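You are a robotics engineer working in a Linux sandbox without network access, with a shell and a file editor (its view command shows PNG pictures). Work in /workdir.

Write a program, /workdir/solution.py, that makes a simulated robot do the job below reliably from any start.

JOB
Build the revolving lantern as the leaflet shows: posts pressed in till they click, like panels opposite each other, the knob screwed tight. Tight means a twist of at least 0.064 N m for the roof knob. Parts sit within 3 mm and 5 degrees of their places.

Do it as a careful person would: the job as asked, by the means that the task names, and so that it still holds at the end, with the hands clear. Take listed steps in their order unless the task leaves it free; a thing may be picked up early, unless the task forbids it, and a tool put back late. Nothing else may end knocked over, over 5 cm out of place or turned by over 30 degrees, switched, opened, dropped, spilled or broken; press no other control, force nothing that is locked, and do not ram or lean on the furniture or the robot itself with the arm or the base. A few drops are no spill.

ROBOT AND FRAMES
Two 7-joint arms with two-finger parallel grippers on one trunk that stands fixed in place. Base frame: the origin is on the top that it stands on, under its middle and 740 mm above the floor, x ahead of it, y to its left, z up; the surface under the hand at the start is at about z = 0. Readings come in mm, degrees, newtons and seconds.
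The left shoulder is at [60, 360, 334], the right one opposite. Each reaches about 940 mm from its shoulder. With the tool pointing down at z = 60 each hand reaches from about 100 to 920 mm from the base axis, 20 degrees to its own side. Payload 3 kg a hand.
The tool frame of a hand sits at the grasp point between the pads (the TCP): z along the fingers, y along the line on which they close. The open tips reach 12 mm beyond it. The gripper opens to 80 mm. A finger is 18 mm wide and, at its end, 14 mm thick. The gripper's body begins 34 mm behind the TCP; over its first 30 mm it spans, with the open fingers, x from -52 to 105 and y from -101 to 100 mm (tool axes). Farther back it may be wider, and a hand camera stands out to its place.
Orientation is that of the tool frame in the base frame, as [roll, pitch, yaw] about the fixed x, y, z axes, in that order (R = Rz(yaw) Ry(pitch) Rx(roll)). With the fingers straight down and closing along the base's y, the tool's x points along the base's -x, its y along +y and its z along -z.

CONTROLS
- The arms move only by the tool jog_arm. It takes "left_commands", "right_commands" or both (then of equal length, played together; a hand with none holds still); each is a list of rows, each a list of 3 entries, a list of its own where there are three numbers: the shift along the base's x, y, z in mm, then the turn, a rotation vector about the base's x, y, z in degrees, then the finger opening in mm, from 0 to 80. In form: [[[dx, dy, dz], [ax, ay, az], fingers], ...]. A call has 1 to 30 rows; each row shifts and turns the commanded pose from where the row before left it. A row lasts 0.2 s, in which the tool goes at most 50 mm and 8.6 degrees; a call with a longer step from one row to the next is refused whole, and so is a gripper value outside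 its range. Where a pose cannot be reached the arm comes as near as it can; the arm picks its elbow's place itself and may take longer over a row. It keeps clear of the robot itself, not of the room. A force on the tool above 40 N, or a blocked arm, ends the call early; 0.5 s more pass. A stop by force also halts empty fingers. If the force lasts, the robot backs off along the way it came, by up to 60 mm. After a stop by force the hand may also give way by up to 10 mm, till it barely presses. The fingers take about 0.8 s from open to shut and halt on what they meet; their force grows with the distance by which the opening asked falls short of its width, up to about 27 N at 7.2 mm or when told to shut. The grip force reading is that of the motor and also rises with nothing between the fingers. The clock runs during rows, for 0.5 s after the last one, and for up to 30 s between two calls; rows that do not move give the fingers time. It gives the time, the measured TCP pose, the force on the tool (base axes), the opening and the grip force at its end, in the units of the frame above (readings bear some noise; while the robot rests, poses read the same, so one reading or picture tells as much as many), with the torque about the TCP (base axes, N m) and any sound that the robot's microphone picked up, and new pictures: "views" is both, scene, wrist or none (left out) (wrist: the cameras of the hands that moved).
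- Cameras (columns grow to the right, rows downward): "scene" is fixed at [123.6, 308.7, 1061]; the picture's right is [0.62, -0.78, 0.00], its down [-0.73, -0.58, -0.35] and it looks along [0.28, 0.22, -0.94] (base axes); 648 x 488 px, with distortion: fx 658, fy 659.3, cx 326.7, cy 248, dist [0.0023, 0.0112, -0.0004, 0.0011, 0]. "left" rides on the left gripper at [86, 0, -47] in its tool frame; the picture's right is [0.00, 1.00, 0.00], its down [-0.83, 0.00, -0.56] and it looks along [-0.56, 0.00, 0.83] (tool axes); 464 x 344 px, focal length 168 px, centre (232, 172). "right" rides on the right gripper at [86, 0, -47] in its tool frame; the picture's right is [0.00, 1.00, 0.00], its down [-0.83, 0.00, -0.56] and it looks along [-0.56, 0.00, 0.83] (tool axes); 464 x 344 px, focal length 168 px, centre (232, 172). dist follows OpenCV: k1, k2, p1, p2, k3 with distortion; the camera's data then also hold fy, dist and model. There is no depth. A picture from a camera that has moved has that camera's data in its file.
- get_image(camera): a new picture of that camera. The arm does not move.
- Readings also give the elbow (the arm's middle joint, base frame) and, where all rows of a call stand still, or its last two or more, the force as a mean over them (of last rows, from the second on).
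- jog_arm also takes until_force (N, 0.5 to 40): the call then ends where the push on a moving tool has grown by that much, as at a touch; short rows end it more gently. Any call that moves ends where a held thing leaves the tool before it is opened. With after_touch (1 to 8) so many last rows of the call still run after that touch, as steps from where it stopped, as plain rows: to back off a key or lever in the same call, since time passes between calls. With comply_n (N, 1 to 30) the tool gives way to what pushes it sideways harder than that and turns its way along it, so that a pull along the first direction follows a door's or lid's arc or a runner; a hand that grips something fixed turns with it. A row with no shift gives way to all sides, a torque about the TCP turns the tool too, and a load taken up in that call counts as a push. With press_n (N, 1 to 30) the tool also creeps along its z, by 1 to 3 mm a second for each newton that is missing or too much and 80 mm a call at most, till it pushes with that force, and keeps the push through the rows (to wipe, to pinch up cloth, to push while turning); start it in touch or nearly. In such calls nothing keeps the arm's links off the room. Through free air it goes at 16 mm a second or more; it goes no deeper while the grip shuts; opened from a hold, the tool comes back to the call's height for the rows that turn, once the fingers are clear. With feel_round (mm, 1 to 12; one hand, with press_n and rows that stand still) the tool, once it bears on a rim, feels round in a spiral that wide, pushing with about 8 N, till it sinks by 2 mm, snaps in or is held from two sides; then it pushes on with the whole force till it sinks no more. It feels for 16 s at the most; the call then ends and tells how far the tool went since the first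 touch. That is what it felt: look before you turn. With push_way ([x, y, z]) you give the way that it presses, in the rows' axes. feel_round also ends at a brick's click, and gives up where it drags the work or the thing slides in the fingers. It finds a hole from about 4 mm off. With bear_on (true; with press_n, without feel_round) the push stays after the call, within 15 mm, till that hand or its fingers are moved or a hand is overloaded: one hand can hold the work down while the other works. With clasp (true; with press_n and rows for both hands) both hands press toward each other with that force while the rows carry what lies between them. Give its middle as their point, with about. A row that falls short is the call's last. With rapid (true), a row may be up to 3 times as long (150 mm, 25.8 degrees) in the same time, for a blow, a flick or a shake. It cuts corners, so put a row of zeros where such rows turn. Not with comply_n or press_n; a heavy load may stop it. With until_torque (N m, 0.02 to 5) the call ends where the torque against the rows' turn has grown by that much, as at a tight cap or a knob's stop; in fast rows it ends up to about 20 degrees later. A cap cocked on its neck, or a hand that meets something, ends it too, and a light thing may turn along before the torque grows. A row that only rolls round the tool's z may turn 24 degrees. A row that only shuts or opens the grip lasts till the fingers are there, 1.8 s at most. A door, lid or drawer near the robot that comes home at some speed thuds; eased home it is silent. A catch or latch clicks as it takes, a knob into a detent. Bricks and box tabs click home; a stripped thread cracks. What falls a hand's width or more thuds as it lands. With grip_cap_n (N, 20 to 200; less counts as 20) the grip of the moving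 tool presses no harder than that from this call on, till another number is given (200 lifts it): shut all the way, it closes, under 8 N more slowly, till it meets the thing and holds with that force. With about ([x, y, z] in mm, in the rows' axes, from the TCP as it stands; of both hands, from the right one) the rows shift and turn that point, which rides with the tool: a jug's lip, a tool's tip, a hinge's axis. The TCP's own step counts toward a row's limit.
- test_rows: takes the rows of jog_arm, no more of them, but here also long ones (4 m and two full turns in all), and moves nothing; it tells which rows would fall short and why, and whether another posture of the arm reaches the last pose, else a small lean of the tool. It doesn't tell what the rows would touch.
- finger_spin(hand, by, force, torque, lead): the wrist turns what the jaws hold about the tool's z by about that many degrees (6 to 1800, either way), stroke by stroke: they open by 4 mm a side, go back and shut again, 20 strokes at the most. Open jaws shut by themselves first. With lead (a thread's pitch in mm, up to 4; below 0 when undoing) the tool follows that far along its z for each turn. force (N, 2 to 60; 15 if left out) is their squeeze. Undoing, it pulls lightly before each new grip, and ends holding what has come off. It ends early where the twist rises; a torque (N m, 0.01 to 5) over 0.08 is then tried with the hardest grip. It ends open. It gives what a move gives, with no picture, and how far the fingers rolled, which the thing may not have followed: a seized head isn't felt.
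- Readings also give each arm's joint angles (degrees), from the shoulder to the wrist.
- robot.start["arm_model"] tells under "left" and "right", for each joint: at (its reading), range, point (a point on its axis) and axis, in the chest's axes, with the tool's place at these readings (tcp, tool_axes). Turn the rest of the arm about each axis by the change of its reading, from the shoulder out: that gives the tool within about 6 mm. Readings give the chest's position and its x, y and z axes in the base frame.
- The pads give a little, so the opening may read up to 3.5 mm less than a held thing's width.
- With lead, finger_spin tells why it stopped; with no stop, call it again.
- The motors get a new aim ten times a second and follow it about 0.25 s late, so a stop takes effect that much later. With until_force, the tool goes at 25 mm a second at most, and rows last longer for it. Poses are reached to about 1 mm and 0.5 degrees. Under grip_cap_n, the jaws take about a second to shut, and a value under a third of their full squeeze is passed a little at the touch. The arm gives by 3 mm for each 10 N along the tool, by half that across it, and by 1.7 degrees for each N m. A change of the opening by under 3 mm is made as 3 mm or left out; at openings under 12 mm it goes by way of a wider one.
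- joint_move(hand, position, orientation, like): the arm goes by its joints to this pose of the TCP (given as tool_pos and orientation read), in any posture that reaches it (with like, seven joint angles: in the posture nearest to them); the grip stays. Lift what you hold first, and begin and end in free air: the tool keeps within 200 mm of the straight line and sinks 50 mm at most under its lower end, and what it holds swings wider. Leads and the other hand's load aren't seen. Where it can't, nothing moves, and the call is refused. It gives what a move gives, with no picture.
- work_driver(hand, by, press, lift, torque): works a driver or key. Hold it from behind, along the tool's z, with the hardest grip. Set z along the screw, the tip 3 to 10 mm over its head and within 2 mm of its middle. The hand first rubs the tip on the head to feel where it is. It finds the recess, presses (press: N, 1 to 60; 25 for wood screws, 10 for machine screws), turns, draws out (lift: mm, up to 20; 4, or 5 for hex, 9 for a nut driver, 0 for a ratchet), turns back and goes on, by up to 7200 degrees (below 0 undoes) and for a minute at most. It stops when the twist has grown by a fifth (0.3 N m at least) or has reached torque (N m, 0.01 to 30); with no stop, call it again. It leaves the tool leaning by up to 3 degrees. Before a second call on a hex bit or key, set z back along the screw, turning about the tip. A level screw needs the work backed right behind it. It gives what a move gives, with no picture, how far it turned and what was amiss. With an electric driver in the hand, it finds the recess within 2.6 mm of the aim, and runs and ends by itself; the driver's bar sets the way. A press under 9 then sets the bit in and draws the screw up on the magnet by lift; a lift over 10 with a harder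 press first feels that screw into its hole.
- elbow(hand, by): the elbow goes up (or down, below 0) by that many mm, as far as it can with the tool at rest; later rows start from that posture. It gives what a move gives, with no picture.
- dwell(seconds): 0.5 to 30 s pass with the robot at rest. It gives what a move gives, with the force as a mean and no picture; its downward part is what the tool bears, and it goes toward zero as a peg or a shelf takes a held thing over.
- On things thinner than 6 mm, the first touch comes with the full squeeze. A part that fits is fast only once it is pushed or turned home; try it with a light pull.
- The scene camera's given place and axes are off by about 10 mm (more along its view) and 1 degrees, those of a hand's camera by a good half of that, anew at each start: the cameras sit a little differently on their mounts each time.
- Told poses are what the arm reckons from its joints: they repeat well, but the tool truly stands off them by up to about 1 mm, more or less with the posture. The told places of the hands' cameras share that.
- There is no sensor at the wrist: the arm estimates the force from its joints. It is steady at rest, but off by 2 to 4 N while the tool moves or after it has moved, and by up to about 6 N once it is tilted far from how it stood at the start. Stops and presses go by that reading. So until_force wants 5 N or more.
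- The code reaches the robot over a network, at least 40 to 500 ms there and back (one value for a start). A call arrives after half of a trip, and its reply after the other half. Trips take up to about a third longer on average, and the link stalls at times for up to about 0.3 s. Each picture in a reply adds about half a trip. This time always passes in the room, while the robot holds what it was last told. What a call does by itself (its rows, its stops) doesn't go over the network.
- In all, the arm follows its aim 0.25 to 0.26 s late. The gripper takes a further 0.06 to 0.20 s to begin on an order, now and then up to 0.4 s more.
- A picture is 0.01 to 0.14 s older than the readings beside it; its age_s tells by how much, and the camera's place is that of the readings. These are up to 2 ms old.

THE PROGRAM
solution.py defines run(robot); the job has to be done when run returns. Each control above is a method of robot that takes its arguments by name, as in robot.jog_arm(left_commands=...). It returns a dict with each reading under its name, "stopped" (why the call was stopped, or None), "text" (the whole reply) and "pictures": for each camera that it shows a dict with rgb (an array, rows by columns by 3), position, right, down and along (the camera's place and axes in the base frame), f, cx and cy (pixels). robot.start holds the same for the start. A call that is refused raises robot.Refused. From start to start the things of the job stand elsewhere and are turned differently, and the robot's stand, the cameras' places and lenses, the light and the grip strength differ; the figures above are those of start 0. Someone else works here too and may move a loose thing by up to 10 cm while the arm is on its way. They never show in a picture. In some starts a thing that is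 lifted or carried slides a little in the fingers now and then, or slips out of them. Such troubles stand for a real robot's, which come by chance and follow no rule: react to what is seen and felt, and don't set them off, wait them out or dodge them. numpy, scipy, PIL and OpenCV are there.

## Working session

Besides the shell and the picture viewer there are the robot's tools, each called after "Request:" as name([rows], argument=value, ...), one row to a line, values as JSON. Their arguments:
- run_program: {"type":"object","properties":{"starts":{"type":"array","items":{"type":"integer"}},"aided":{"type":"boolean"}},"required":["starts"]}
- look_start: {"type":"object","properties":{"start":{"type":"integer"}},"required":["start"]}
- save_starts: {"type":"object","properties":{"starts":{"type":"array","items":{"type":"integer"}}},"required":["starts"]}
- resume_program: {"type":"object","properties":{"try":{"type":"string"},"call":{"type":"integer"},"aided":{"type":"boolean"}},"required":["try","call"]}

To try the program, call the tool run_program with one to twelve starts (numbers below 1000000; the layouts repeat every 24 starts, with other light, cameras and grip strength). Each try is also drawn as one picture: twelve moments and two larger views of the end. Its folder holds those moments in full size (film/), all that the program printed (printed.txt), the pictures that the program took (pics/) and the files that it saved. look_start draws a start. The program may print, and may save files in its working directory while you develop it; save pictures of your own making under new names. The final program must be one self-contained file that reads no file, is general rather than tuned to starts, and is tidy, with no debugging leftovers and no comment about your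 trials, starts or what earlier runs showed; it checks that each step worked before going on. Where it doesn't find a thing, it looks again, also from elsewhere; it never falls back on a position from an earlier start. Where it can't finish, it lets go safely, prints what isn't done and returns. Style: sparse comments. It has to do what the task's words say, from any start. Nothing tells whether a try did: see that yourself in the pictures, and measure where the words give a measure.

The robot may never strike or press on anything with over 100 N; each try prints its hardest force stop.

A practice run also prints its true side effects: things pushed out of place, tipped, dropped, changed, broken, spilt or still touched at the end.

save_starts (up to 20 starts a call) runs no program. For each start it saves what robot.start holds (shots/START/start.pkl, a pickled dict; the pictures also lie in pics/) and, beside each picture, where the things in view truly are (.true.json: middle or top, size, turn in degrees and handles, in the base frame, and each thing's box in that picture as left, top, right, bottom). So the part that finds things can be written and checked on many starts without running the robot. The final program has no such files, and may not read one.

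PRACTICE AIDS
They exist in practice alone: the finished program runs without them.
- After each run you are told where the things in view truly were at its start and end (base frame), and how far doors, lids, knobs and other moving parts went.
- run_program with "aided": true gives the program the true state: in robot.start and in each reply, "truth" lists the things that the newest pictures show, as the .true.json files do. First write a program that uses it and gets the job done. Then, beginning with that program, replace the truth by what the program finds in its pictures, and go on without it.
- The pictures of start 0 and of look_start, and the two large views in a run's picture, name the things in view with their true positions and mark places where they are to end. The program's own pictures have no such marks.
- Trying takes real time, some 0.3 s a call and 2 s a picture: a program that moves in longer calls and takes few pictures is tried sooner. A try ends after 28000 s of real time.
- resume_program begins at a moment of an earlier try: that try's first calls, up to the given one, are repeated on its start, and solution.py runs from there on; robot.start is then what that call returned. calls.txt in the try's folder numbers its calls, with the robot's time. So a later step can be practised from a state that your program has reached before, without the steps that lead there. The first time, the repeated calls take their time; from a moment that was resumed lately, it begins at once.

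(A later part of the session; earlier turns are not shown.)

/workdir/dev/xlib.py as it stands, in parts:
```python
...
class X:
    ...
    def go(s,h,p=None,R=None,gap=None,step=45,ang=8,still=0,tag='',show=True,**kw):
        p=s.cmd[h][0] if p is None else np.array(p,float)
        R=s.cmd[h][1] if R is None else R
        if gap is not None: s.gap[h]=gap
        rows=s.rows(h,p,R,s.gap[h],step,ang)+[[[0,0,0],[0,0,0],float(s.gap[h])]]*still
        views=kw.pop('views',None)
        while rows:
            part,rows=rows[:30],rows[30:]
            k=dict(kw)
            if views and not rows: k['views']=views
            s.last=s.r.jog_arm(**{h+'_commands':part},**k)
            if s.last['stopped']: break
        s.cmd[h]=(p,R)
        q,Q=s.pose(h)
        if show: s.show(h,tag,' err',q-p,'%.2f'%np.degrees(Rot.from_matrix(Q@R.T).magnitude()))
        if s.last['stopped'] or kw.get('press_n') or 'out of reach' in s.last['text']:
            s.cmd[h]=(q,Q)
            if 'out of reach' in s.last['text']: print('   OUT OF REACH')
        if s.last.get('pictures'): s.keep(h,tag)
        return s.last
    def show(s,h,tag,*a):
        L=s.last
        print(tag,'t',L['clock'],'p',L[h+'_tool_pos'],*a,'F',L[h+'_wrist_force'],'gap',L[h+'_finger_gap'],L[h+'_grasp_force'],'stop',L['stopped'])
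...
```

Request:
run_program(starts=[1])

```text
start 1: the program ran to its end; ended at 107 s after 53 calls; force stops 0; side effects: none; picture: runs/004_start1/film.png
truly, at the start (base frame, mm): lantern base middle [326.0, -86.0, 11.0], turned -101.0 degrees; red lantern panel middle [421.0, 395.0, 59.0], turned -94.0 degrees; yellow lantern panel middle [501.0, 390.0, 59.0], turned -94.0 degrees; red lantern panel middle [461.0, 392.0, 59.0], turned -94.0 degrees; yellow lantern panel middle [541.0, 387.0, 59.0], turned -94.0 degrees; round lamp middle [300.0, 362.0, 12.0], turned 163.0 degrees; brass spindle middle [261.0, 274.0, 56.0], turned -89.0 degrees; picture drum middle [493.0, -48.0, 29.0], turned 36.0 degrees; top frame middle [139.0, 59.0, 6.0], turned 178.0 degrees; lantern roof middle [447.0, 99.0, 36.0], turned -101.0 degrees; grooved post middle [441.0, 275.0, 75.0], turned -89.0 degrees; grooved post middle [396.0, 275.0, 75.0], turned -89.0 degrees; grooved post middle [351.0, 275.0, 75.0], turned -89.0 degrees; grooved post middle [306.0, 274.0, 75.0], turned -89.0 degrees; roof knob middle [325.0, 189.0, 13.0], turned -175.0 degrees; lantern leaflet middle [651.0, 8.0, 133.0], turned -88.0 degrees
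truly, at the end (base frame, mm): lantern base middle [326.0, -86.0, 11.0], turned -101.0 degrees; red lantern panel middle [421.0, 395.0, 59.0], turned -94.0 degrees; yellow lantern panel middle [501.0, 390.0, 59.0], turned -94.0 degrees; red lantern panel middle [461.0, 392.0, 59.0], turned -94.0 degrees; yellow lantern panel middle [541.0, 387.0, 59.0], turned -94.0 degrees; round lamp middle [300.0, 362.0, 12.0], turned 163.0 degrees; brass spindle middle [261.0, 274.0, 56.0], turned -89.0 degrees; picture drum middle [493.0, -48.0, 29.0], turned 36.0 degrees; top frame middle [139.0, 59.0, 6.0], turned 178.0 degrees; lantern roof middle [447.0, 99.0, 36.0], turned -101.0 degrees; grooved post middle [441.0, 275.0, 75.0], turned -89.0 degrees; grooved post middle [396.0, 275.0, 75.0], turned -89.0 degrees; grooved post middle [351.0, 275.0, 75.0], turned -89.0 degrees; grooved post middle [306.0, 274.0, 75.0], turned -89.0 degrees; roof knob middle [325.0, 189.0, 13.0], turned -175.0 degrees; lantern leaflet middle [651.0, 8.0, 133.0], turned -88.0 degrees
 0.1 stop None
   q [10.4, 2.0, 33.1, 158.0, 23.9, 22.4, 66.4]
base11 t 40.3 p [327.1, -82.7, 106.6]  err [ 1.1  -0.72 -0.67] 0.30 F [0.4, -0.3, -1.8] gap 79.9 0.0 stop None
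   q [137.0, 26.7, -80.3, 154.7, 54.4, 32.7, 98.2]
base12 t 44.1 p [356.0, -86.3, 236.1]  err [ 1.18 -0.3  -1.37] 0.22 F [-0.8, 0.3, -1.2] gap 79.9 0.2 stop None
   q [140.7, 9.8, -106.7, 134.8, 25.4, 76.4, 19.4]
drum0 t 47.9 p [529.5, -48.1, 75.5]  err [ 1.13 -0.1  -1.9 ] 0.17 F [-1.4, -0.2, 1.1] gap 79.9 0.1 stop None
   q [155.5, -49.5, -121.5, 119.3, -60.2, 48.3, 71.5]
drum1 t 52.5 p [536.1, -47.8, 73.9]  err [ 1.07  0.2  -1.86] 0.28 F [-0.6, -0.1, -0.5] gap 79.9 0.1 stop None
   q [158.3, -61.7, -119.1, 101.4, -40.1, 72.0, 54.8]
drum2 t 57.7 p [505.8, -36.8, 85.6]  err [ 1.4  -0.2  -1.86] 0.20 F [1.1, -0.8, 1.6] gap 79.9 0.1 stop None
   q [147.9, -52.5, -115.4, 126.7, -76.6, 42.4, 38.7]
roof0 t 62.9 p [445.4, 95.3, 107.6]  err [ 1.8  -0.3  -1.35] 0.20 F [-0.7, -0.7, 0.6] gap 79.9 0.1 stop None
   q [163.9, -60.0, -110.0, 118.0, -78.7, 53.7, 51.0]
   OUT OF REACH
roof1 t 67.3 p [446.3, 105.0, 148.2]  err [ -0.7  -21.85  36.39] 36.98 F [-0.8, 0.0, 0.1] gap 79.9 0.0 stop None
   OUT OF REACH
   q [163.7, -85.7, -89.7, 110.1, -88.5, 89.5, 34.8]
roof2 t 71.9 p [446.6, 44.5, 106.6]  err [-0.4   0.62  0.41] 0.35 F [0.4, -1.1, 1.2] gap 79.9 0.0 stop None
   q [140.0, -83.6, -104.4, 129.0, -93.5, 45.0, -1.4]
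frame0 t 79.9 p [137.9, 60.3, 87.9]  err [ 0.04  0.16 -0.1 ] 0.10 F [-1.3, -0.6, 1.2] gap 79.9 0.1 stop None
   q [109.3, 11.4, -26.8, 150.6, 15.3, 19.8, -66.6]
frame1 t 84.7 p [148.1, 57.2, 104.9]  err [-0.4  -0.13  0.36] 0.00 F [-1.9, 0.7, 0.4] gap 79.9 0.0 stop None
   q [111.6, 8.2, -31.4, 151.2, 11.3, 22.3, -100.1]
spin0 t 90.7 p [260.5, 208.4, 172.0]  err [-0.5  -0.2  -0.13] 0.27 F [0.5, -1.8, 1.0] gap 79.9 0.0 stop None
   q [105.1, 20.8, -33.1, 126.1, 46.1, 22.8, -55.6]
spin1 t 94.8 p [227.3, 217.3, 182.2]  err [-1.   -0.07  0.07] 0.20 F [0.0, -0.4, 1.1] gap 79.9 0.1 stop None
   q [124.6, 23.9, -47.9, 128.3, 32.9, 18.9, -7.7]
post0 t 99.3 p [395.1, 293.7, 182.3]  err [-0.9   0.21  0.1 ] 0.10 F [-0.3, 0.5, 1.0] gap 79.9 0.1 stop None
   q [84.0, 46.4, -29.7, 77.4, 23.9, 62.4, -39.1]
   OUT OF REACH
post1 t 103.1 p [402.7, 304.6, 200.7]  err [-7.13 -8.39 36.07] 13.51 F [-1.8, 1.7, -1.0] gap 79.9 0.2 stop None
   OUT OF REACH
   q [71.8, 69.3, -29.4, 28.4, 23.2, 99.6, -20.6]
end t 106.5 p [399.5, -0.4, 298.8]  err [-0.5 -0.4 -1.2] 0.22 F [-2.4, 2.7, -1.3] gap 79.9 0.0 stop None
```

```bash
cd /workdir; cat > dev/mont.py <<'E'
import pickle,cv2,numpy as np,sys
def mont(ims,f,cols=2,s=2,crop=None):
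    a=[]
    for n,im in ims:
        if crop: im=im[crop[1]:crop[3],crop[0]:crop[2]]
        b=cv2.resize(np.ascontiguousarray(im),None,fx=s,fy=s,interpolation=cv2.INTER_CUBIC)
        cv2.putText(b,n,(4,16),0,0.55,(255,255,0),2); a.append(b)
    H=max(b.shape[0] for b in a);W=max(b.shape[1] for b in a)
    a=[np.pad(b,((0,H-b.shape[0]),(0,W-b.shape[1]),(0,0))) for b in a]
    while len(a)%cols: a.append(a[0]*0)
    cv2.imwrite(f,np.vstack([np.hstack(a[i:i+cols]) for i in range(0,len(a),cols)]))
if __name__=='__main__':
    import argparse
    p=argparse.ArgumentParser();p.add_argument('run');p.add_argument('tags');p.add_argument('-o',default='tmp/a.png');p.add_argument('-c',type=int,default=2);p.add_argument('-s',type=float,default=2);p.add_argument('--crop')
    a=p.parse_args()
    import glob
    L=pickle.load(open(glob.glob(f'runs/{a.run}*/log.pkl')[0],'rb'))
    ims=[]
    for t in a.tags.split(','):
        t,_,c=t.partition(':')
        l=[l for l in L if l['tag']==t][-1]
        ims.append((t,l['pictures'][c or l['hand']]['rgb'][:,:,::-1]))
    mont(ims,a.o,a.c,a.s,[int(v) for v in a.crop.split(',')] if a.crop else None)
E
python3 dev/mont.py 004 base2,base7,drum0,drum1,roof0,roof2,frame0,spin0,post0 -c 3 -s 1.4; grep -A1 "^base" runs/004*/printed.txt | cut -c1-90
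```

```text
base0 t 8.9 p [266.6, -85.1, 189.7]  err [ 0.88  0.9  -0.24] 0.00 F [-1.0, 0.1, 0.3] gap 7
   q [37.1, -22.0, 18.3, 164.9, 11.4, 36.7, 45.0]
base1 t 11.0 p [322.9, -85.5, 106.9]  err [ 0.92  0.5  -0.37] 0.00 F [-0.7, 0.6, 0.8] gap 
   q [28.7, 0.8, 17.4, 159.8, -0.7, 19.3, 46.8]
base2 t 12.8 p [363.6, -85.6, 84.0]  err [ 0.86  0.4  -0.42] 0.00 F [-1.0, -0.6, -0.6] gap
   q [26.8, 9.0, 13.8, 154.1, -7.3, 17.2, 47.4]
base3 t 16.1 p [335.2, -76.6, 82.5]  err [0.11 0.31 0.03] 0.17 F [0.2, 0.8, 1.0] gap 79.9 
   q [22.0, 8.2, 21.4, 156.6, -11.1, 16.0, 9.0]
base4 t 18.6 p [326.5, -73.7, 82.5]  err [ 0.5  -0.56  0.03] 0.25 F [-0.5, -0.8, -0.1] gap
   q [15.2, 8.3, 28.5, 157.1, -14.9, 15.9, -32.2]
base5 t 21.2 p [330.1, -89.1, 106.4]  err [ 1.26 -0.26 -0.87] 0.17 F [-0.7, 0.9, -1.1] gap
   q [6.2, 1.5, 38.2, 159.5, -2.5, 19.2, -88.1]
base6 t 23.8 p [330.7, -85.9, 106.8]  err [ 0.68  0.1  -0.47] 0.14 F [-0.8, -0.1, 0.3] gap
   q [5.0, 1.9, 39.5, 158.9, -3.2, 19.6, -132.5]
base7 t 27.5 p [327.3, -63.3, 159.5]  err [ 1.3  -0.07 -0.7 ] 0.41 F [-1.7, 1.4, -1.3] gap
   q [11.5, 3.6, 41.8, 141.8, -19.9, 57.7, -22.0]
base8 t 30.1 p [351.2, -62.2, 90.8]  err [ 1.16 -0.24 -0.31] 0.14 F [-3.2, 2.1, -0.9] gap 
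   q [11.2, 19.9, 33.5, 134.7, -13.1, 54.7, 10.5]
base9 t 32.6 p [359.4, -86.3, 100.3]  err [ 1.   -0.3  -0.68] 0.15 F [-2.1, 1.2, -0.7] gap
   q [5.1, 13.9, 31.5, 141.3, 10.3, 47.5, 28.9]
base10 t 35.2 p [335.2, -94.0, 105.6]  err [ 1.53 -0.33 -1.07] 0.13 F [-0.1, 0.1, 0.6] gap
   q [10.4, 2.0, 33.1, 158.0, 23.9, 22.4, 66.4]
base11 t 40.3 p [327.1, -82.7, 106.6]  err [ 1.1  -0.72 -0.67] 0.30 F [0.4, -0.3, -1.8] ga
   q [137.0, 26.7, -80.3, 154.7, 54.4, 32.7, 98.2]
base12 t 44.1 p [356.0, -86.3, 236.1]  err [ 1.18 -0.3  -1.37] 0.22 F [-0.8, 0.3, -1.2] ga
   q [140.7, 9.8, -106.7, 134.8, 25.4, 76.4, 19.4]
```

View /workdir/tmp/a.png

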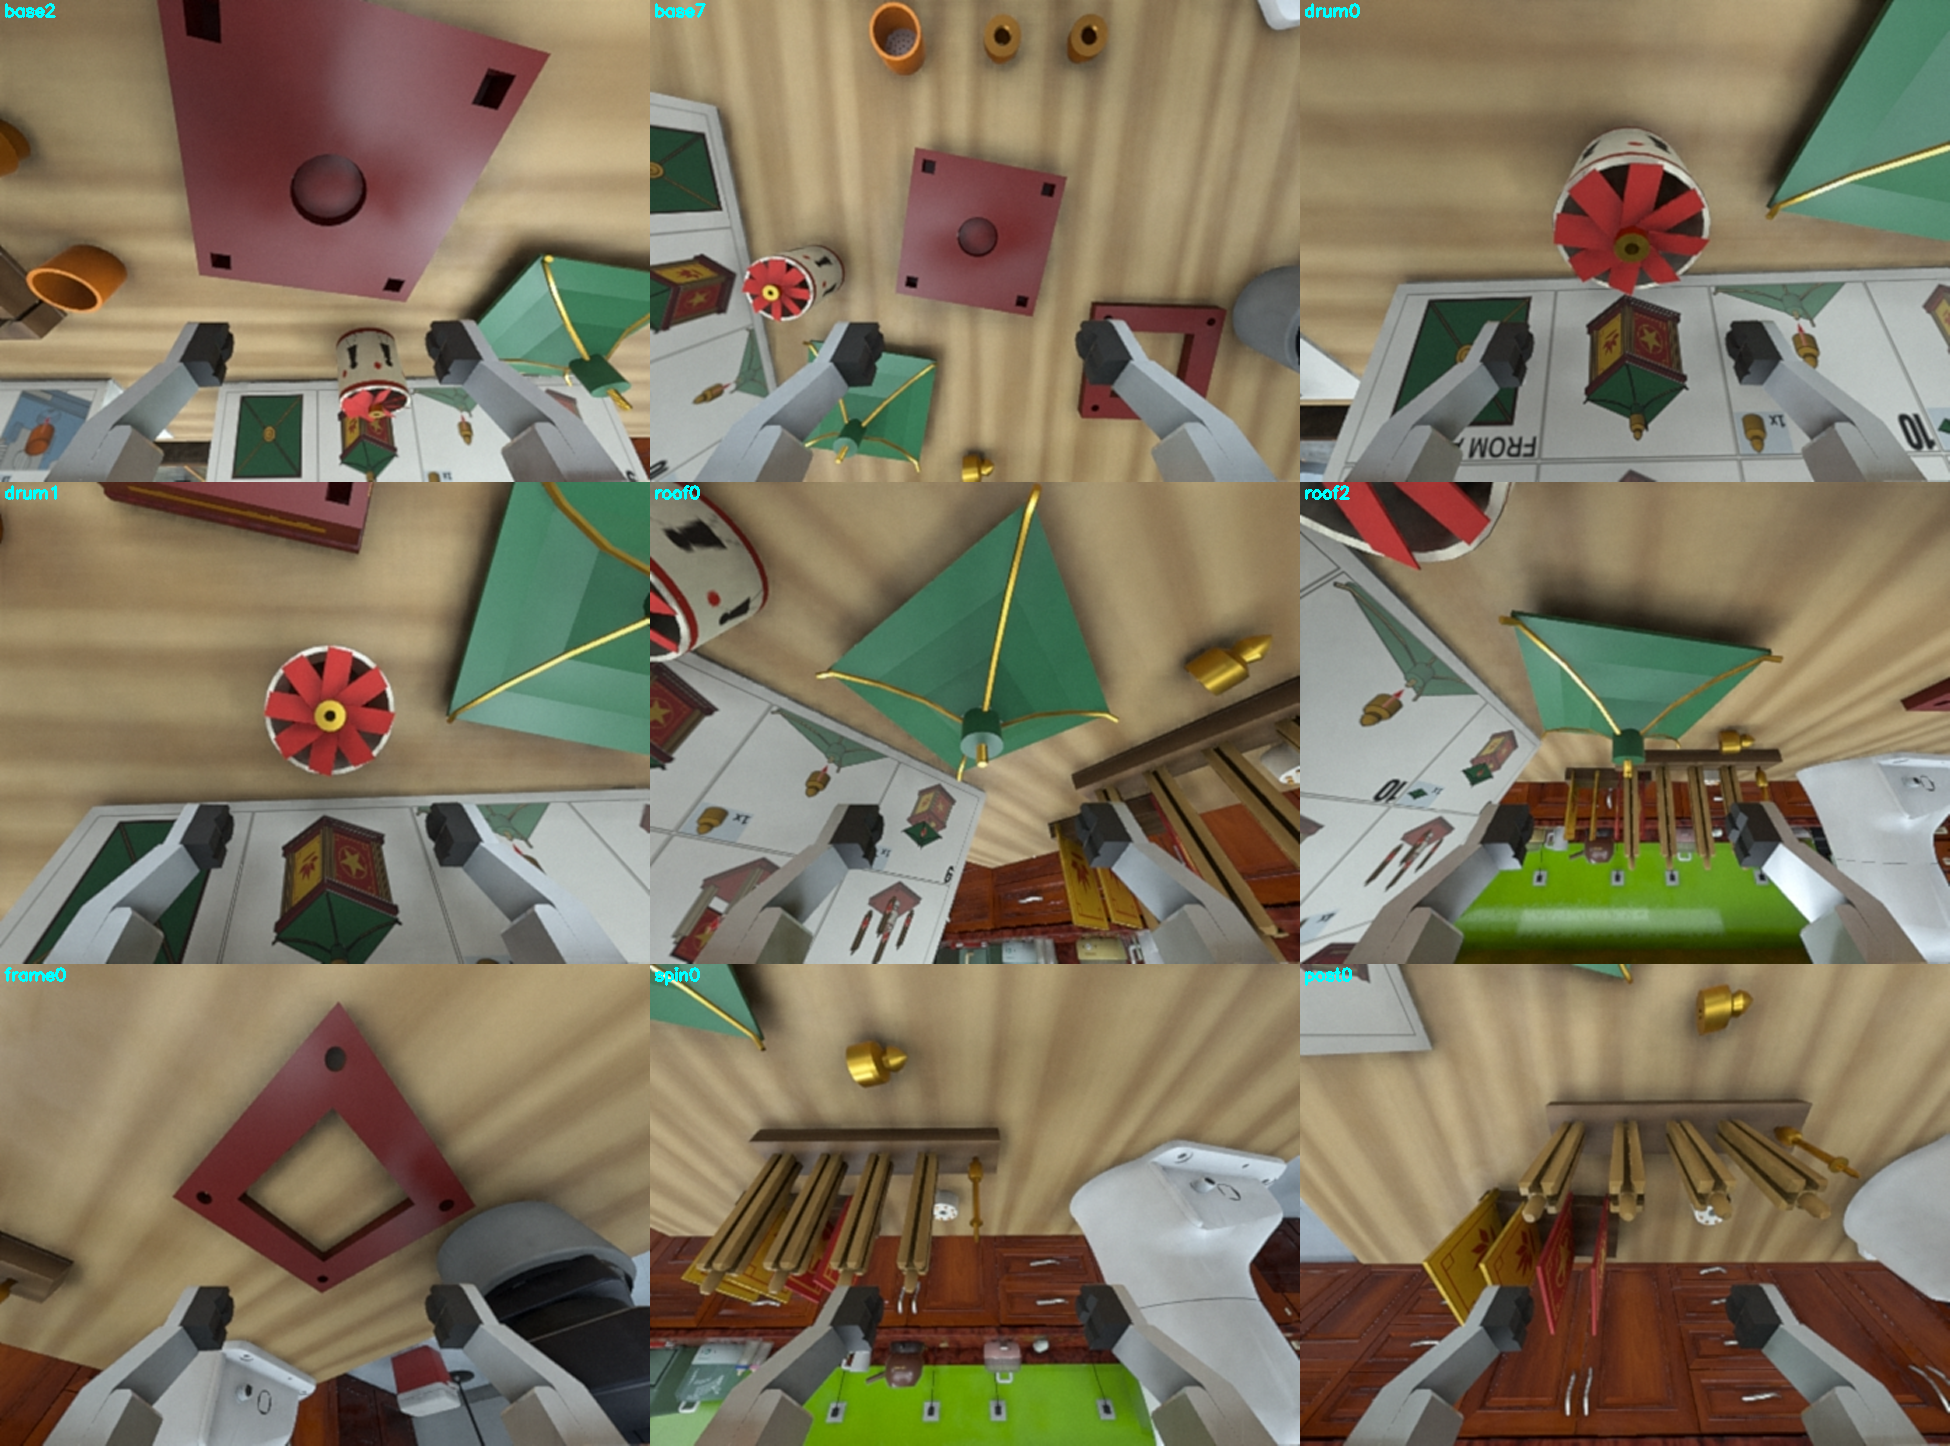

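```bash
cd /workdir; mkdir -p src; cat > src/a_geom.py <<'E'
"""Builds the revolving lantern with two arms, guided by the hand cameras and by touch."""
import itertools

import cv2
import numpy as np
from scipy.spatial.transform import Rotation

UP = np.array([0.0, 0.0, 1.0])
HANDS = ("left", "right")


# ---------------------------------------------------------------- geometry

def turn(vector):
    return Rotation.from_rotvec(np.radians(np.asarray(vector, float))).as_matrix()


def turn_of(matrix):
    return np.degrees(Rotation.from_matrix(matrix[:3, :3]).as_rotvec())


def pose(position=(0, 0, 0), rotation=None):
    result = np.eye(4)
    result[:3, 3] = position
    if rotation is not None:
        result[:3, :3] = rotation
    return result


def flat(x=0.0, y=0.0, z=0.0, yaw=0.0):
    return pose((x, y, z), turn((0, 0, yaw)))


def nudge(six):
    return pose(six[:3], turn(six[3:6]))


def moved(frame, shift):
    return pose(frame[:3, 3] + shift, frame[:3, :3])


def inverse(frame):
    return pose(-frame[:3, :3].T @ frame[:3, 3], frame[:3, :3].T)


def apply(frame, points):
    return np.asarray(points, float) @ frame[:3, :3].T + frame[:3, 3]


def unit(vectors):
    vectors = np.asarray(vectors, float)
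    return vectors / np.maximum(np.linalg.norm(vectors, axis=-1, keepdims=True), 1e-9)


def wrap(angle, period=360.0):
    return (angle + period / 2) % period - period / 2


def yaw_of(frame):
    return np.degrees(np.arctan2(frame[1, 0], frame[0, 0]))


def lean_of(frame):
    return np.degrees(np.arccos(np.clip(frame[2, 2], -1, 1)))


def downward(yaw, tilt=0.0):
    """Tool axes with the hand camera facing `yaw` and the fingers tipped that way by `tilt`."""
    return turn((0, 0, yaw)) @ turn((0, -tilt, 0)) @ np.diag([-1.0, 1.0, -1.0])


def apart(a, b):
    return np.linalg.norm(a[:3, 3] - b[:3, 3])

E
cat > src/b_vision.py <<'E'

# ---------------------------------------------------------------- pictures and edge fitting

# How the log colour changes across an edge, towards its marked side.
ANY, DARK, LIGHT, RED, GREEN, BRASS, WHITE = range(7)
CONTRASTS = np.array([(0, 0, 0), (-0.33, -0.33, -0.33), (0.33, 0.33, 0.33), (1, -1, 0),
                      (-1, 1, 0), (0.5, 0.5, -1), (-1, 0, 1)])


class View:
    def __init__(self, picture, hand=None, tool=None, gap=80.0):
        self.rgb = np.asarray(picture["rgb"], np.float32)
        axes = np.column_stack([picture["right"], picture["down"], picture["along"]])
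        self.told = pose(picture["position"], Rotation.from_matrix(axes).as_matrix())
        self.camera = self.told
        self.focal = np.array([picture["f"], picture.get("fy", picture["f"])], float)
        self.centre = np.array([picture["cx"], picture["cy"]], float) - 0.5
        self.dist = np.asarray(picture.get("dist", np.zeros(5)), float)
        self.hand, self.tool, self.gap = hand, tool, gap

    def project(self, points, camera=None):
        local = apply(inverse(self.camera if camera is None else camera), points)
        xy = local[..., :2] / np.maximum(local[..., 2:], 1e-3)
        r2 = np.minimum((xy ** 2).sum(-1, keepdims=True), 4.0)
        return xy * (1 + r2 * (self.dist[0] + r2 * self.dist[1])) * self.focal + self.centre

    def inside(self, pixels, margin=2.0):
        size = np.array(self.rgb.shape[1::-1]) - 1
        return ((pixels >= margin) & (pixels <= size - margin)).all(-1)

    def sample(self, pixels, image=None):
        grid = np.clip(pixels, -10, 2000).astype(np.float32)
        image = self.rgb if image is None else image
        return cv2.remap(image, grid, None, cv2.INTER_LINEAR, borderMode=cv2.BORDER_REPLICATE)


class Shape:
    """A rigid part: sampled edges, turned surfaces and the convex solids that hide things."""

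    def __init__(self):
        self.edges = np.zeros((0, 10))
        self.cones = []
        self.solids = []

    def add(self, points, along, side, kind):
        rows = [np.broadcast_to(part, points.shape) for part in (points, along, side)]
        self.edges = np.vstack([self.edges, np.column_stack(rows + [np.full(len(points), kind)])])

    def line(self, a, b, side=(0, 0, 0), kind=ANY, count=12):
        a, b = np.asarray(a, float), np.asarray(b, float)
        self.add(a + np.linspace(0.14, 0.86, count)[:, None] * (b - a) if count < 6 else
                 a + np.linspace(0.05, 0.95, count)[:, None] * (b - a), unit(b - a), side, kind)

    def square(self, half, z, kind=ANY, count=16, at=(0, 0), inward=True):
        for k in range(4):
            frame = flat(*at, z, 90 * k)
            a, b = apply(frame, [(half, -half, 0), (half, half, 0)])
            self.line(a, b, frame[:3, 0] * (-1 if inward else 1), kind, count)

    def ring(self, radius, z, kind=ANY, count=24, at=(0, 0), side=None):
        angle = np.arange(count) * 2 * np.pi / count
        out = np.column_stack([np.cos(angle), np.sin(angle), 0 * angle])
        self.add(out * radius + (*at, z), np.cross(UP, out), -out if side is None else side, kind)

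    def block(self, low, high, frame=np.eye(4)):
        normals = np.vstack([frame[:3, :3].T, -frame[:3, :3].T])
        self.solids.append((normals, np.concatenate([high, np.negative(low)]) + normals @ frame[:3, 3]))

    def cone(self, r0, z0, r1, z1, kind=ANY, count=6, at=(0, 0), sides=12):
        angle = np.arange(sides) * 2 * np.pi / sides
        slope = (r1 - r0) / (z1 - z0)
        normals = np.column_stack([np.cos(angle), np.sin(angle), np.full(sides, -slope)])
        shrink = np.cos(np.pi / sides) if sides > 4 else 1.0
        offsets = (r0 - slope * z0) - (1 - shrink) * max(r0, r1) + normals[:, :2] @ at
        scale = np.hypot(1, slope)
        self.solids.append((np.vstack([normals / scale, UP, -UP]), np.append(offsets / scale, [z1, -z0])))
        if count:
            self.cones.append((r0, z0, r1, z1, kind, count, np.array([*at, 0.0])))

    def outline(self, eye):
        """All edges as seen from `eye`, the outlines of the turned surfaces included."""
        rows = [self.edges]
        for r0, z0, r1, z1, kind, count, at in self.cones:
            d = eye - at
            cosine = (r0 + (r1 - r0) * (d[2] - z0) / (z1 - z0)) / max(np.hypot(d[0], d[1]), 1e-6)
            for sign in (-1, 1):
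                angle = np.arctan2(d[1], d[0]) + sign * np.arccos(np.clip(cosine, -1, 1))
                out = np.array([np.cos(angle), np.sin(angle), 0.0])
                a, b = at + out * r0 + UP * z0, at + out * r1 + UP * z1
                block = np.zeros((count, 10))
                block[:, :3] = a + np.linspace(0.15, 0.85, count)[:, None] * (b - a)
                block[:, 3:6] = unit(b - a) if abs(cosine) < 0.95 else 0.0
                block[:, 6:9], block[:, 9] = -out, kind
                rows.append(block)
        return np.vstack(rows)

    def hides(self, frame, eye, points, grow=-0.3):
        back = inverse(frame)
        eye, points = apply(back, eye), apply(back, points)
        hidden = np.zeros(len(points), bool)
        for normals, offsets in self.solids:
            room = offsets + grow - normals @ eye
            rate = (points - eye) @ normals.T
            cross = room / np.where(np.abs(rate) < 1e-9, 1e-9, rate)
            enter = np.where(rate < 0, cross, 0).max(1)
            leave = np.where(rate >= 0, cross, 1).min(1)
            hidden |= np.maximum(enter, 0) < np.minimum(leave, 1)
        return hidden


def fingers(gap):
    shape = Shape()
    for side in (-1, 1):
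        for inner, outer, z0, z1 in ((-1, 19, -16, 16), (2, 30, -70, -12)):
            ys = sorted([side * (gap / 2 + inner), side * (gap / 2 + outer)])
            shape.block((-13, ys[0], z0), (13, ys[1], z1))
    shape.block((-35, -105, -90), (35, 105, -22))
    return shape


class Sight:
    """The edges of one part that one picture should show."""

    def __init__(self, view, camera, shape, frame, others=()):
        self.view = view
        eye = camera[:3, 3]
        edges = shape.outline(apply(inverse(frame), eye))
        points = apply(frame, edges[:, :3])
        pixels = view.project(points, camera)
        along = view.project(apply(frame, edges[:, :3] + 0.1 * edges[:, 3:6]), camera) - pixels
        side = view.project(apply(frame, edges[:, :3] + 0.1 * edges[:, 6:9]), camera) - pixels
        depth = (points - eye) @ camera[:3, 2]
        keep = view.inside(pixels, 3) & (depth > 20)
        keep &= np.linalg.norm(along, axis=1) * depth > 0.015 * view.focal[0]
        keep &= ~shape.hides(frame, eye, points)
        blockers = list(others) + ([(fingers(view.gap), view.tool)] if view.tool is not None else [])
        for other, where in blockers:
            keep &= ~other.hides(where, eye, points - 2.0 * unit(points - eye), 0.7)
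        normal = unit(along[:, ::-1] * (1, -1))
        normal *= np.where((normal * side).sum(1) < 0, -1, 1)[:, None]
        self.keep, self.points, self.pixels = keep, edges[keep, :3], pixels[keep]
        self.normal, self.kinds = normal[keep], edges[keep, 9].astype(int)

    def profile(self, reach):
        """Edge strength across each edge point, in half pixels out to `reach`."""
        steps = np.arange(-2 * reach - 4, 2 * reach + 5) * 0.5
        line = self.pixels[:, None] + steps[None, :, None] * self.normal[:, None]
        tangent = self.normal[:, None, ::-1] * (1, -1)
        colours = sum(self.view.sample(line + k * tangent) for k in (-0.8, 0, 0.8)) / 3
        slope = np.linalg.norm(colours[:, 5:-3] + colours[:, 6:-2] - colours[:, 3:-5] - colours[:, 2:-6], axis=2)
        change = np.log(colours[:, 7:-1] + 12) - np.log(colours[:, 1:-7] + 12)
        agree = np.einsum("nkc,nc->nk", change, CONTRASTS[self.kinds])
        gate = np.where(self.kinds[:, None] == ANY, 1.0, np.clip((agree - 0.01) / 0.07, 0, 1))
        gate = gate * self.view.inside(line[:, 4:-4], 1)
        return slope / 2, gate

    def measure(self, reach):
        """Up to three picture edges for each point: offsets along its normal, and weights."""
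        slope, gate = self.profile(reach)
        left, mid, right = slope[:, :-2], slope[:, 1:-1], slope[:, 2:]
        near = cv2.dilate(slope.astype(np.float32), np.ones((1, 7), np.uint8))[:, 1:-1]
        worth = np.where((mid >= left) & (mid > right) & (mid > 0.55 * near), mid * gate[:, 1:-1], 0)
        where = np.arange(mid.shape[1]) + 1 + 0.5 * (left - right) / np.minimum(left - 2 * mid + right, -1e-6)
        best = np.argsort(-worth, axis=1)[:, :3]
        worth = np.take_along_axis(worth, best, 1)
        self.offsets = np.take_along_axis(where, best, 1) * 0.5 - reach
        self.weights = np.clip((worth - 6) / 22, 0, 1) * (worth > 0.3 * worth[:, :1])


def fit(layout, spread, reaches=(6, 4, 2, 2), start=None):
    """Fits the parameters of `layout` to the pictures; gives them, the share of edges met and their doubt."""
    spread = np.asarray(spread, float)
    x = np.zeros(len(spread)) if start is None else np.array(start, float)
    share, doubt = 0.0, spread
    for reach in reaches:
        sights = [Sight(*entry) for entry in layout(x)]
        if sum(len(s.points) for s in sights) < 8:
            return x, 0.0, spread
        used = [i for i, s in enumerate(sights) if len(s.points)]
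        for i in used:
            sights[i].measure(reach)

        def shifts(values):
            entries = layout(values)
            return np.concatenate([
                ((sights[i].view.project(apply(entries[i][3], sights[i].points), entries[i][1])
                  - sights[i].pixels) * sights[i].normal).sum(1) for i in used])

        slopes = np.column_stack([shifts(x + step) / 0.01 for step in np.eye(len(x)) * 0.01])
        offsets = np.vstack([sights[i].offsets for i in used])
        weights = np.vstack([sights[i].weights for i in used])
        change = np.zeros(len(x))
        for width in np.geomspace(reach * 0.6, reach * 0.25, 5):
            miss = offsets - (slopes @ change)[:, None]
            votes = weights * np.exp(-0.5 * (miss / width) ** 2)
            pick = votes.argmax(1)[:, None]
            weight = np.take_along_axis(votes, pick, 1)[:, 0] / 0.6 ** 2
            normal = slopes.T @ (slopes * weight[:, None]) + np.diag(spread ** -2.0)
            target = np.take_along_axis(offsets, pick, 1)[:, 0]
            change = np.linalg.solve(normal, slopes.T @ (weight * target) - x / spread ** 2)
        x = x + change
        share = float(((np.abs(miss) < 0.9) & (weights > 0.15)).any(1).mean())
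        doubt = np.sqrt(np.diag(np.linalg.inv(normal)))
    return x, share, doubt

E
cat > dev/vis.py <<'E'
import sys,pickle,glob
sys.path.insert(0,'/workdir/dev')
import numpy as np
np.set_printoptions(precision=2,suppress=True,linewidth=160)
for f in ('a_geom','b_vision'): exec(open(f'/workdir/src/{f}.py').read())
from mont import mont
def load(run):
    L=pickle.load(open(glob.glob(f'/workdir/runs/{run}*/log.pkl')[0],'rb')); V={}
    for l in L:
        for h,p in l['pictures'].items():
            if h=='scene': continue
            T=pose(l[h+'_tool_pos'],Rotation.from_euler('xyz',l[h+'_orientation'],degrees=True).as_matrix())
            V[l['tag']+('' if h==l['hand'] else ':'+h)]=View(p,h,T,l[h+'_finger_gap'])
    return V
def overlay(entries,s=4,pad=12,box=None):
    v=entries[0][0]; im=cv2.resize(v.rgb[:,:,::-1].astype(np.uint8),None,fx=s,fy=s,interpolation=cv2.INTER_CUBIC); allp=[]
    for e in entries:
        S=Sight(*e)
        if not len(S.points): continue
        S.measure(2)
        ok=((np.abs(S.offsets)<0.9)&(S.weights>0.15)).any(1)
        for p,o in zip(S.pixels,ok):
            cv2.circle(im,tuple(int(round(t*16)) for t in (p+0.5)*s-0.5),20,(0,255,0) if o else (255,0,255),-1,cv2.LINE_AA,4)
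        allp.append(S.pixels)
    if box is None and allp:
        a=np.vstack(allp); box=[*np.maximum(a.min(0)-pad,0),*(a.max(0)+pad)]
    if box is not None:
        b=[int(t*s) for t in box]; im=im[b[1]:b[3],b[0]:b[2]]
    return im
def fitdims(make,d0,views,frame0,cam,spread_pose,others=lambda F:(),reaches=(4,3,2,2,2),sd=3.0,perview=0.0):
    names=list(d0); n=len(names); x=np.zeros(6+n+(3*len(views) if perview else 0))
    sp=np.array(list(spread_pose)+[sd]*n+([perview]*(3*len(views)) if perview else []))
    def ent(x):
        sh=make(**{k:d0[k]+x[6+i] for i,k in enumerate(names)}); F=frame0@nudge(x[:6])
        return [(v,moved(cam(v),x[6+n+3*j:9+n+3*j] if perview else 0),sh,F,others(F)) for j,v in enumerate(views)]
    for reach in reaches:
        S=[Sight(*e) for e in ent(x)]
        U=[i for i,s in enumerate(S) if len(s.points)]
        for i in U: S[i].measure(reach)
        def sh(xx):
            E=ent(xx); out=[]
            for i in U:
                v,c,shp,F,_=E[i]; P=shp.outline(apply(inverse(F),c[:3,3]))[S[i].keep,:3]
                out.append(((v.project(apply(F,P),c)-S[i].pixels)*S[i].normal).sum(1))
            return np.concatenate(out)
        J=np.column_stack([sh(x+e)/0.01 for e in np.eye(len(x))*0.01])
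        O=np.vstack([S[i].offsets for i in U]);W=np.vstack([S[i].weights for i in U]); ch=np.zeros(len(x))
        for w in np.geomspace(reach*.6,reach*.25,5):
            m=O-(J@ch)[:,None]; vo=W*np.exp(-.5*(m/w)**2); pk=vo.argmax(1)[:,None]; wt=np.take_along_axis(vo,pk,1)[:,0]/.36
            N=J.T@(J*wt[:,None])+np.diag(sp**-2.); ch=np.linalg.solve(N,J.T@(wt*np.take_along_axis(O,pk,1)[:,0])-x/sp**2)
        x=x+ch
    sg=np.sqrt(np.diag(np.linalg.inv(N)))
    E=ent(x); F=E[0][3]
    print('pose',F[:3,3],turn_of(F),'share %.2f'%((np.abs(m)<.9)&(W>.15)).any(1).mean(),' '.join(f'{k}={d0[k]+x[6+i]:.2f}({sg[6+i]:.2f})' for i,k in enumerate(names)))
    return E
E
cat > tmp/cal.py <<'E'
exec(open('/workdir/dev/vis.py').read())
V=load('004'); vs=[V['base%d'%i] for i in range(13)]
def base(half=68,off=54,sock=6.3,rec=18.5):
    s=Shape(); s.square(half,22,RED,24); s.ring(rec,22,ANY,32)
    for a in(-1,1):
        for b in(-1,1): s.square(sock,22,DARK,4,(a*off,b*off))
    s.block((-half,-half,0),(half,half,22)); return s
MOUNT=pose((86,0,-47),np.array([[0,1,0],[-0.8267,0,-0.5626],[-0.5626,0,0.8267]]).T); MOUNT[:3,:3]=Rotation.from_matrix(MOUNT[:3,:3]).as_matrix()
F0=flat(326,-86,0,-101)
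for mode in('told','tool'):
    c0=(lambda v:v.told) if mode=='told' else (lambda v:pose(apply(v.tool,MOUNT[:3,3]),v.told[:3,:3]))
    d=dict(half=68,off=54,sock=6.3,rec=18.5); x=None
    for it in range(3):
        B=base(**d)
        lay=lambda x:[(v,c0(v)@nudge(x[:6]),B,F0@flat(x[6],x[7],0,x[8])) for v in vs]
        x,sh,db=fit(lay,[6,6,6,1,1,1,5,5,3],(16,10,6,4,2,2) if x is None else (3,2,2),x)
        print(mode,x,sh,db)
        E=fitdims(base,d,vs,F0@flat(x[6],x[7],0,x[8]),lambda v:c0(v)@nudge(x[:6]),[1,1,.01,.01,.01,1])
        e=E[0][2].edges; d=dict(half=e[0,0],off=-e[128:144,0].mean(),sock=e[128,0]-e[128:144,0].mean(),rec=e[96,0])
    for v in vs:
        y,sh,db=fit(lambda y:[(v,c0(v)@nudge(x[:6]),B,moved(F0@flat(x[6],x[7],0,x[8]+y[3]),y[:3]))],[3,3,3,2],(3,2,2))
        print('  ',y,'%.2f'%sh)
mont([(str(i),overlay([E[i]],3)) for i in(2,8)],'tmp/a.png',2,1)
E
python3 tmp/cal.py
```

```text
told [-2.63  0.77  1.46 -0.65  0.32  0.24  0.83  0.18 -0.05] 0.8556366585563666 [0.09 0.08 0.04 0.03 0.03 0.07 0.02 0.02 0.07]
pose [326.04 -86.83   0.  ] [  -0.     -0.   -101.03] share 0.96 half=68.02(0.02) off=54.07(0.02) sock=5.61(0.02) rec=18.64(0.03)
told [-2.61  0.56  1.47 -0.69  0.32  0.18  0.84  0.18  0.04] 0.9578606158833063 [0.08 0.07 0.03 0.02 0.02 0.06 0.02 0.02 0.06]
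pose [326.02 -86.86  -0.  ] [  -0.     -0.   -100.96] share 0.96 half=68.00(0.02) off=54.08(0.02) sock=5.61(0.02) rec=18.64(0.03)
told [-2.61  0.55  1.48 -0.69  0.32  0.18  0.84  0.18  0.04] 0.9582658022690438 [0.08 0.07 0.03 0.02 0.02 0.06 0.02 0.02 0.06]
pose [326.02 -86.86  -0.01] [  -0.     -0.   -100.96] share 0.96 half=68.00(0.02) off=54.07(0.02) sock=5.61(0.02) rec=18.64(0.03)
   [-0.13 -0.12 -0.55 -0.05] 0.90
   [-0.14  0.12  0.03  0.  ] 0.94
   [-0.09  0.01  0.21  0.04] 0.97
   [-0.08 -0.08 -0.03  0.  ] 0.91
   [ 0.04 -0.07 -0.1  -0.07] 0.90
   [ 0.01  0.01 -0.16  0.01] 0.96
   [ 0.05 -0.14  0.07  0.  ] 0.97
   [-0.18  0.27 -0.25 -0.02] 1.00
   [ 0.1   0.19 -0.19  0.01] 0.99
   [ 0.22 -0.11 -0.15  0.03] 1.00
   [-0.   -0.15  0.13 -0.  ] 1.00
   [-0.03  0.45  0.06 -0.02] 1.00
   [ 0.19 -0.01 -0.19 -0.  ] 0.99
tool [-2.59  0.61  2.13 -0.72  0.34  0.15 -0.21 -0.11  0.05] 0.8686131386861314 [0.09 0.08 0.04 0.03 0.03 0.07 0.02 0.02 0.07]
pose [325.96 -85.77   0.01] [  -0.     -0.   -100.94] share 0.96 half=68.00(0.02) off=54.04(0.02) sock=5.60(0.02) rec=18.64(0.03)
tool [-2.6   0.34  2.13 -0.78  0.34  0.12 -0.19 -0.12  0.1 ] 0.9639237940818808 [0.08 0.07 0.03 0.02 0.02 0.06 0.02 0.02 0.06]
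pose [325.92 -85.79  -0.  ] [  -0.    -0.  -100.9] share 0.97 half=68.00(0.02) off=54.05(0.02) sock=5.61(0.02) rec=18.63(0.03)
tool [-2.6   0.33  2.13 -0.78  0.34  0.12 -0.2  -0.12  0.1 ] 0.9651539708265803 [0.08 0.07 0.03 0.02 0.02 0.06 0.02 0.02 0.06]
pose [325.92 -85.79  -0.  ] [  -0.    -0.  -100.9] share 0.97 half=68.00(0.02) off=54.06(0.02) sock=5.61(0.02) rec=18.63(0.03)
   [ 0.19  0.03 -0.38 -0.04] 0.90
   [-0.09  0.03 -0.04  0.01] 0.94
   [ 0.07 -0.03  0.04  0.05] 0.97
   [-0.11  0.11 -0.09  0.01] 0.91
   [-0.04  0.01  0.04 -0.06] 0.89
   [ 0.11  0.1  -0.16  0.01] 0.97
   [-0.02 -0.07 -0.06  0.01] 0.97
   [-0.07  0.03 -0.07 -0.02] 1.00
   [0.1  0.05 0.05 0.01] 0.99
   [ 0.02 -0.21  0.1   0.03] 1.00
   [-0.02  0.    0.03 -0.  ] 1.00
   [ 0.03  0.09  0.08 -0.01] 1.00
   [-0.06  0.1   0.06 -0.  ] 0.99
```

```bash
cd /workdir; cat >> dev/vis.py <<'E'
MOUNT=np.array([86,0,-47.])
def cam0(v): return pose(apply(v.tool,MOUNT),v.told[:3,:3])
def baseshape():
    s=Shape(); s.square(68,22,RED,24); s.ring(18.6,22,ANY,32)
    for a in(-1,1):
        for b in(-1,1): s.square(5.6,22,DARK,4,(a*54,b*54))
    s.block((-68,-68,0),(68,68,22)); return s
def calib(vs,F0,allv):
    B=baseshape()
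    x,sh,db=fit(lambda x:[(v,cam0(v)@nudge(x[:6]),B,F0@flat(x[6],x[7],0,x[8])) for v in vs],[6,6,6,1,1,1,1,1,1],(16,10,6,4,2,2))
    print('calib',x,sh)
    for v in allv: v.camera=cam0(v)@nudge(x[:6])
    return x
def ortho(v,origin,ex,ey,xr,yr,s=8,grid=10):
    xs=np.arange(xr[0],xr[1],1/s); ys=np.arange(yr[1],yr[0],-1/s)
    P=np.array(origin,float)+xs[None,:,None]*np.array(ex,float)+ys[:,None,None]*np.array(ey,float)
    g=v.project(P).astype(np.float32)
    im=cv2.remap(v.rgb[:,:,::-1].astype(np.uint8),g,None,cv2.INTER_CUBIC)
    for y in range(int(np.ceil(yr[0]/grid)*grid),int(yr[1]),grid):
        r=int((yr[1]-y)*s); cv2.line(im,(0,r),(14,r),(255,255,0),1); cv2.putText(im,str(y),(16,r+4),0,0.4,(255,255,0),1)
    for x in range(int(np.ceil(xr[0]/grid)*grid),int(xr[1]),grid):
        c=int((x-xr[0])*s); cv2.line(im,(c,im.shape[0]-12),(c,im.shape[0]),(255,255,0),1)
    return im
def side(v,at,xr,yr,s=8):
    d=v.camera[:3,3]-at; d[2]=0; d=unit(d); return ortho(v,at,np.cross(UP,d),UP,xr,yr,s)
E
cat > tmp/z.py <<'E'
exec(open('/workdir/dev/vis.py').read())
V=load('004'); calib([V['base%d'%i] for i in range(13)],flat(326,-86,0,-101),V.values())
W=load('003'); calib([W[k] for k in('base','base2','high','drum','frame')],flat(344,285,0,-150),W.values())
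ims=[('s003',side(W['posts'],np.array([162,666,0.]),(-15,15),(0,150),6)),('s003b',side(W['knob'],np.array([162,666,0.]),(-15,15),(0,150),6)),('s004',side(V['spin0'],np.array([261,274,0.]),(-15,15),(0,150),6)),('s004',side(V['roof2'],np.array([261,274,0.]),(-15,15),(0,150),6)),
('p',ortho(V['spin0'],[306,265,0],[1,0,0],UP,(-15,15),(0,150),6)),('p',ortho(V['spin0'],[306,274,0],[1,0,0],UP,(-15,15),(0,150),6)),('p',ortho(V['roof2'],[441,266,0],[1,0,0],UP,(-15,15),(0,150),6)),('roof',side(V['roof2'],np.array([447,99,0.]),(-15,15),(0,150),6))]
mont(ims,'tmp/a.png',8,1)
v=W['knob2']; a=np.array([np.cos(np.radians(90)),np.sin(np.radians(90)),0])
mont([('post',cv2.resize(W['posts2'].rgb[:170,150:300,::-1].astype(np.uint8),None,fx=4,fy=4,interpolation=2)),('post',cv2.resize(V['post0'].rgb[90:200,140:390,::-1].astype(np.uint8),None,fx=4,fy=4,interpolation=2))],'tmp/b.png',2,1)
E
python3 tmp/z.py
```

```text
calib [-2.6   0.35  2.18 -0.77  0.35  0.12 -0.2  -0.11  0.1 ] 0.9643291447101743
calib [-0.1  -4.91  3.26  0.85 -0.45  0.45 -0.08  0.28  0.28] 0.9352708058124174
```

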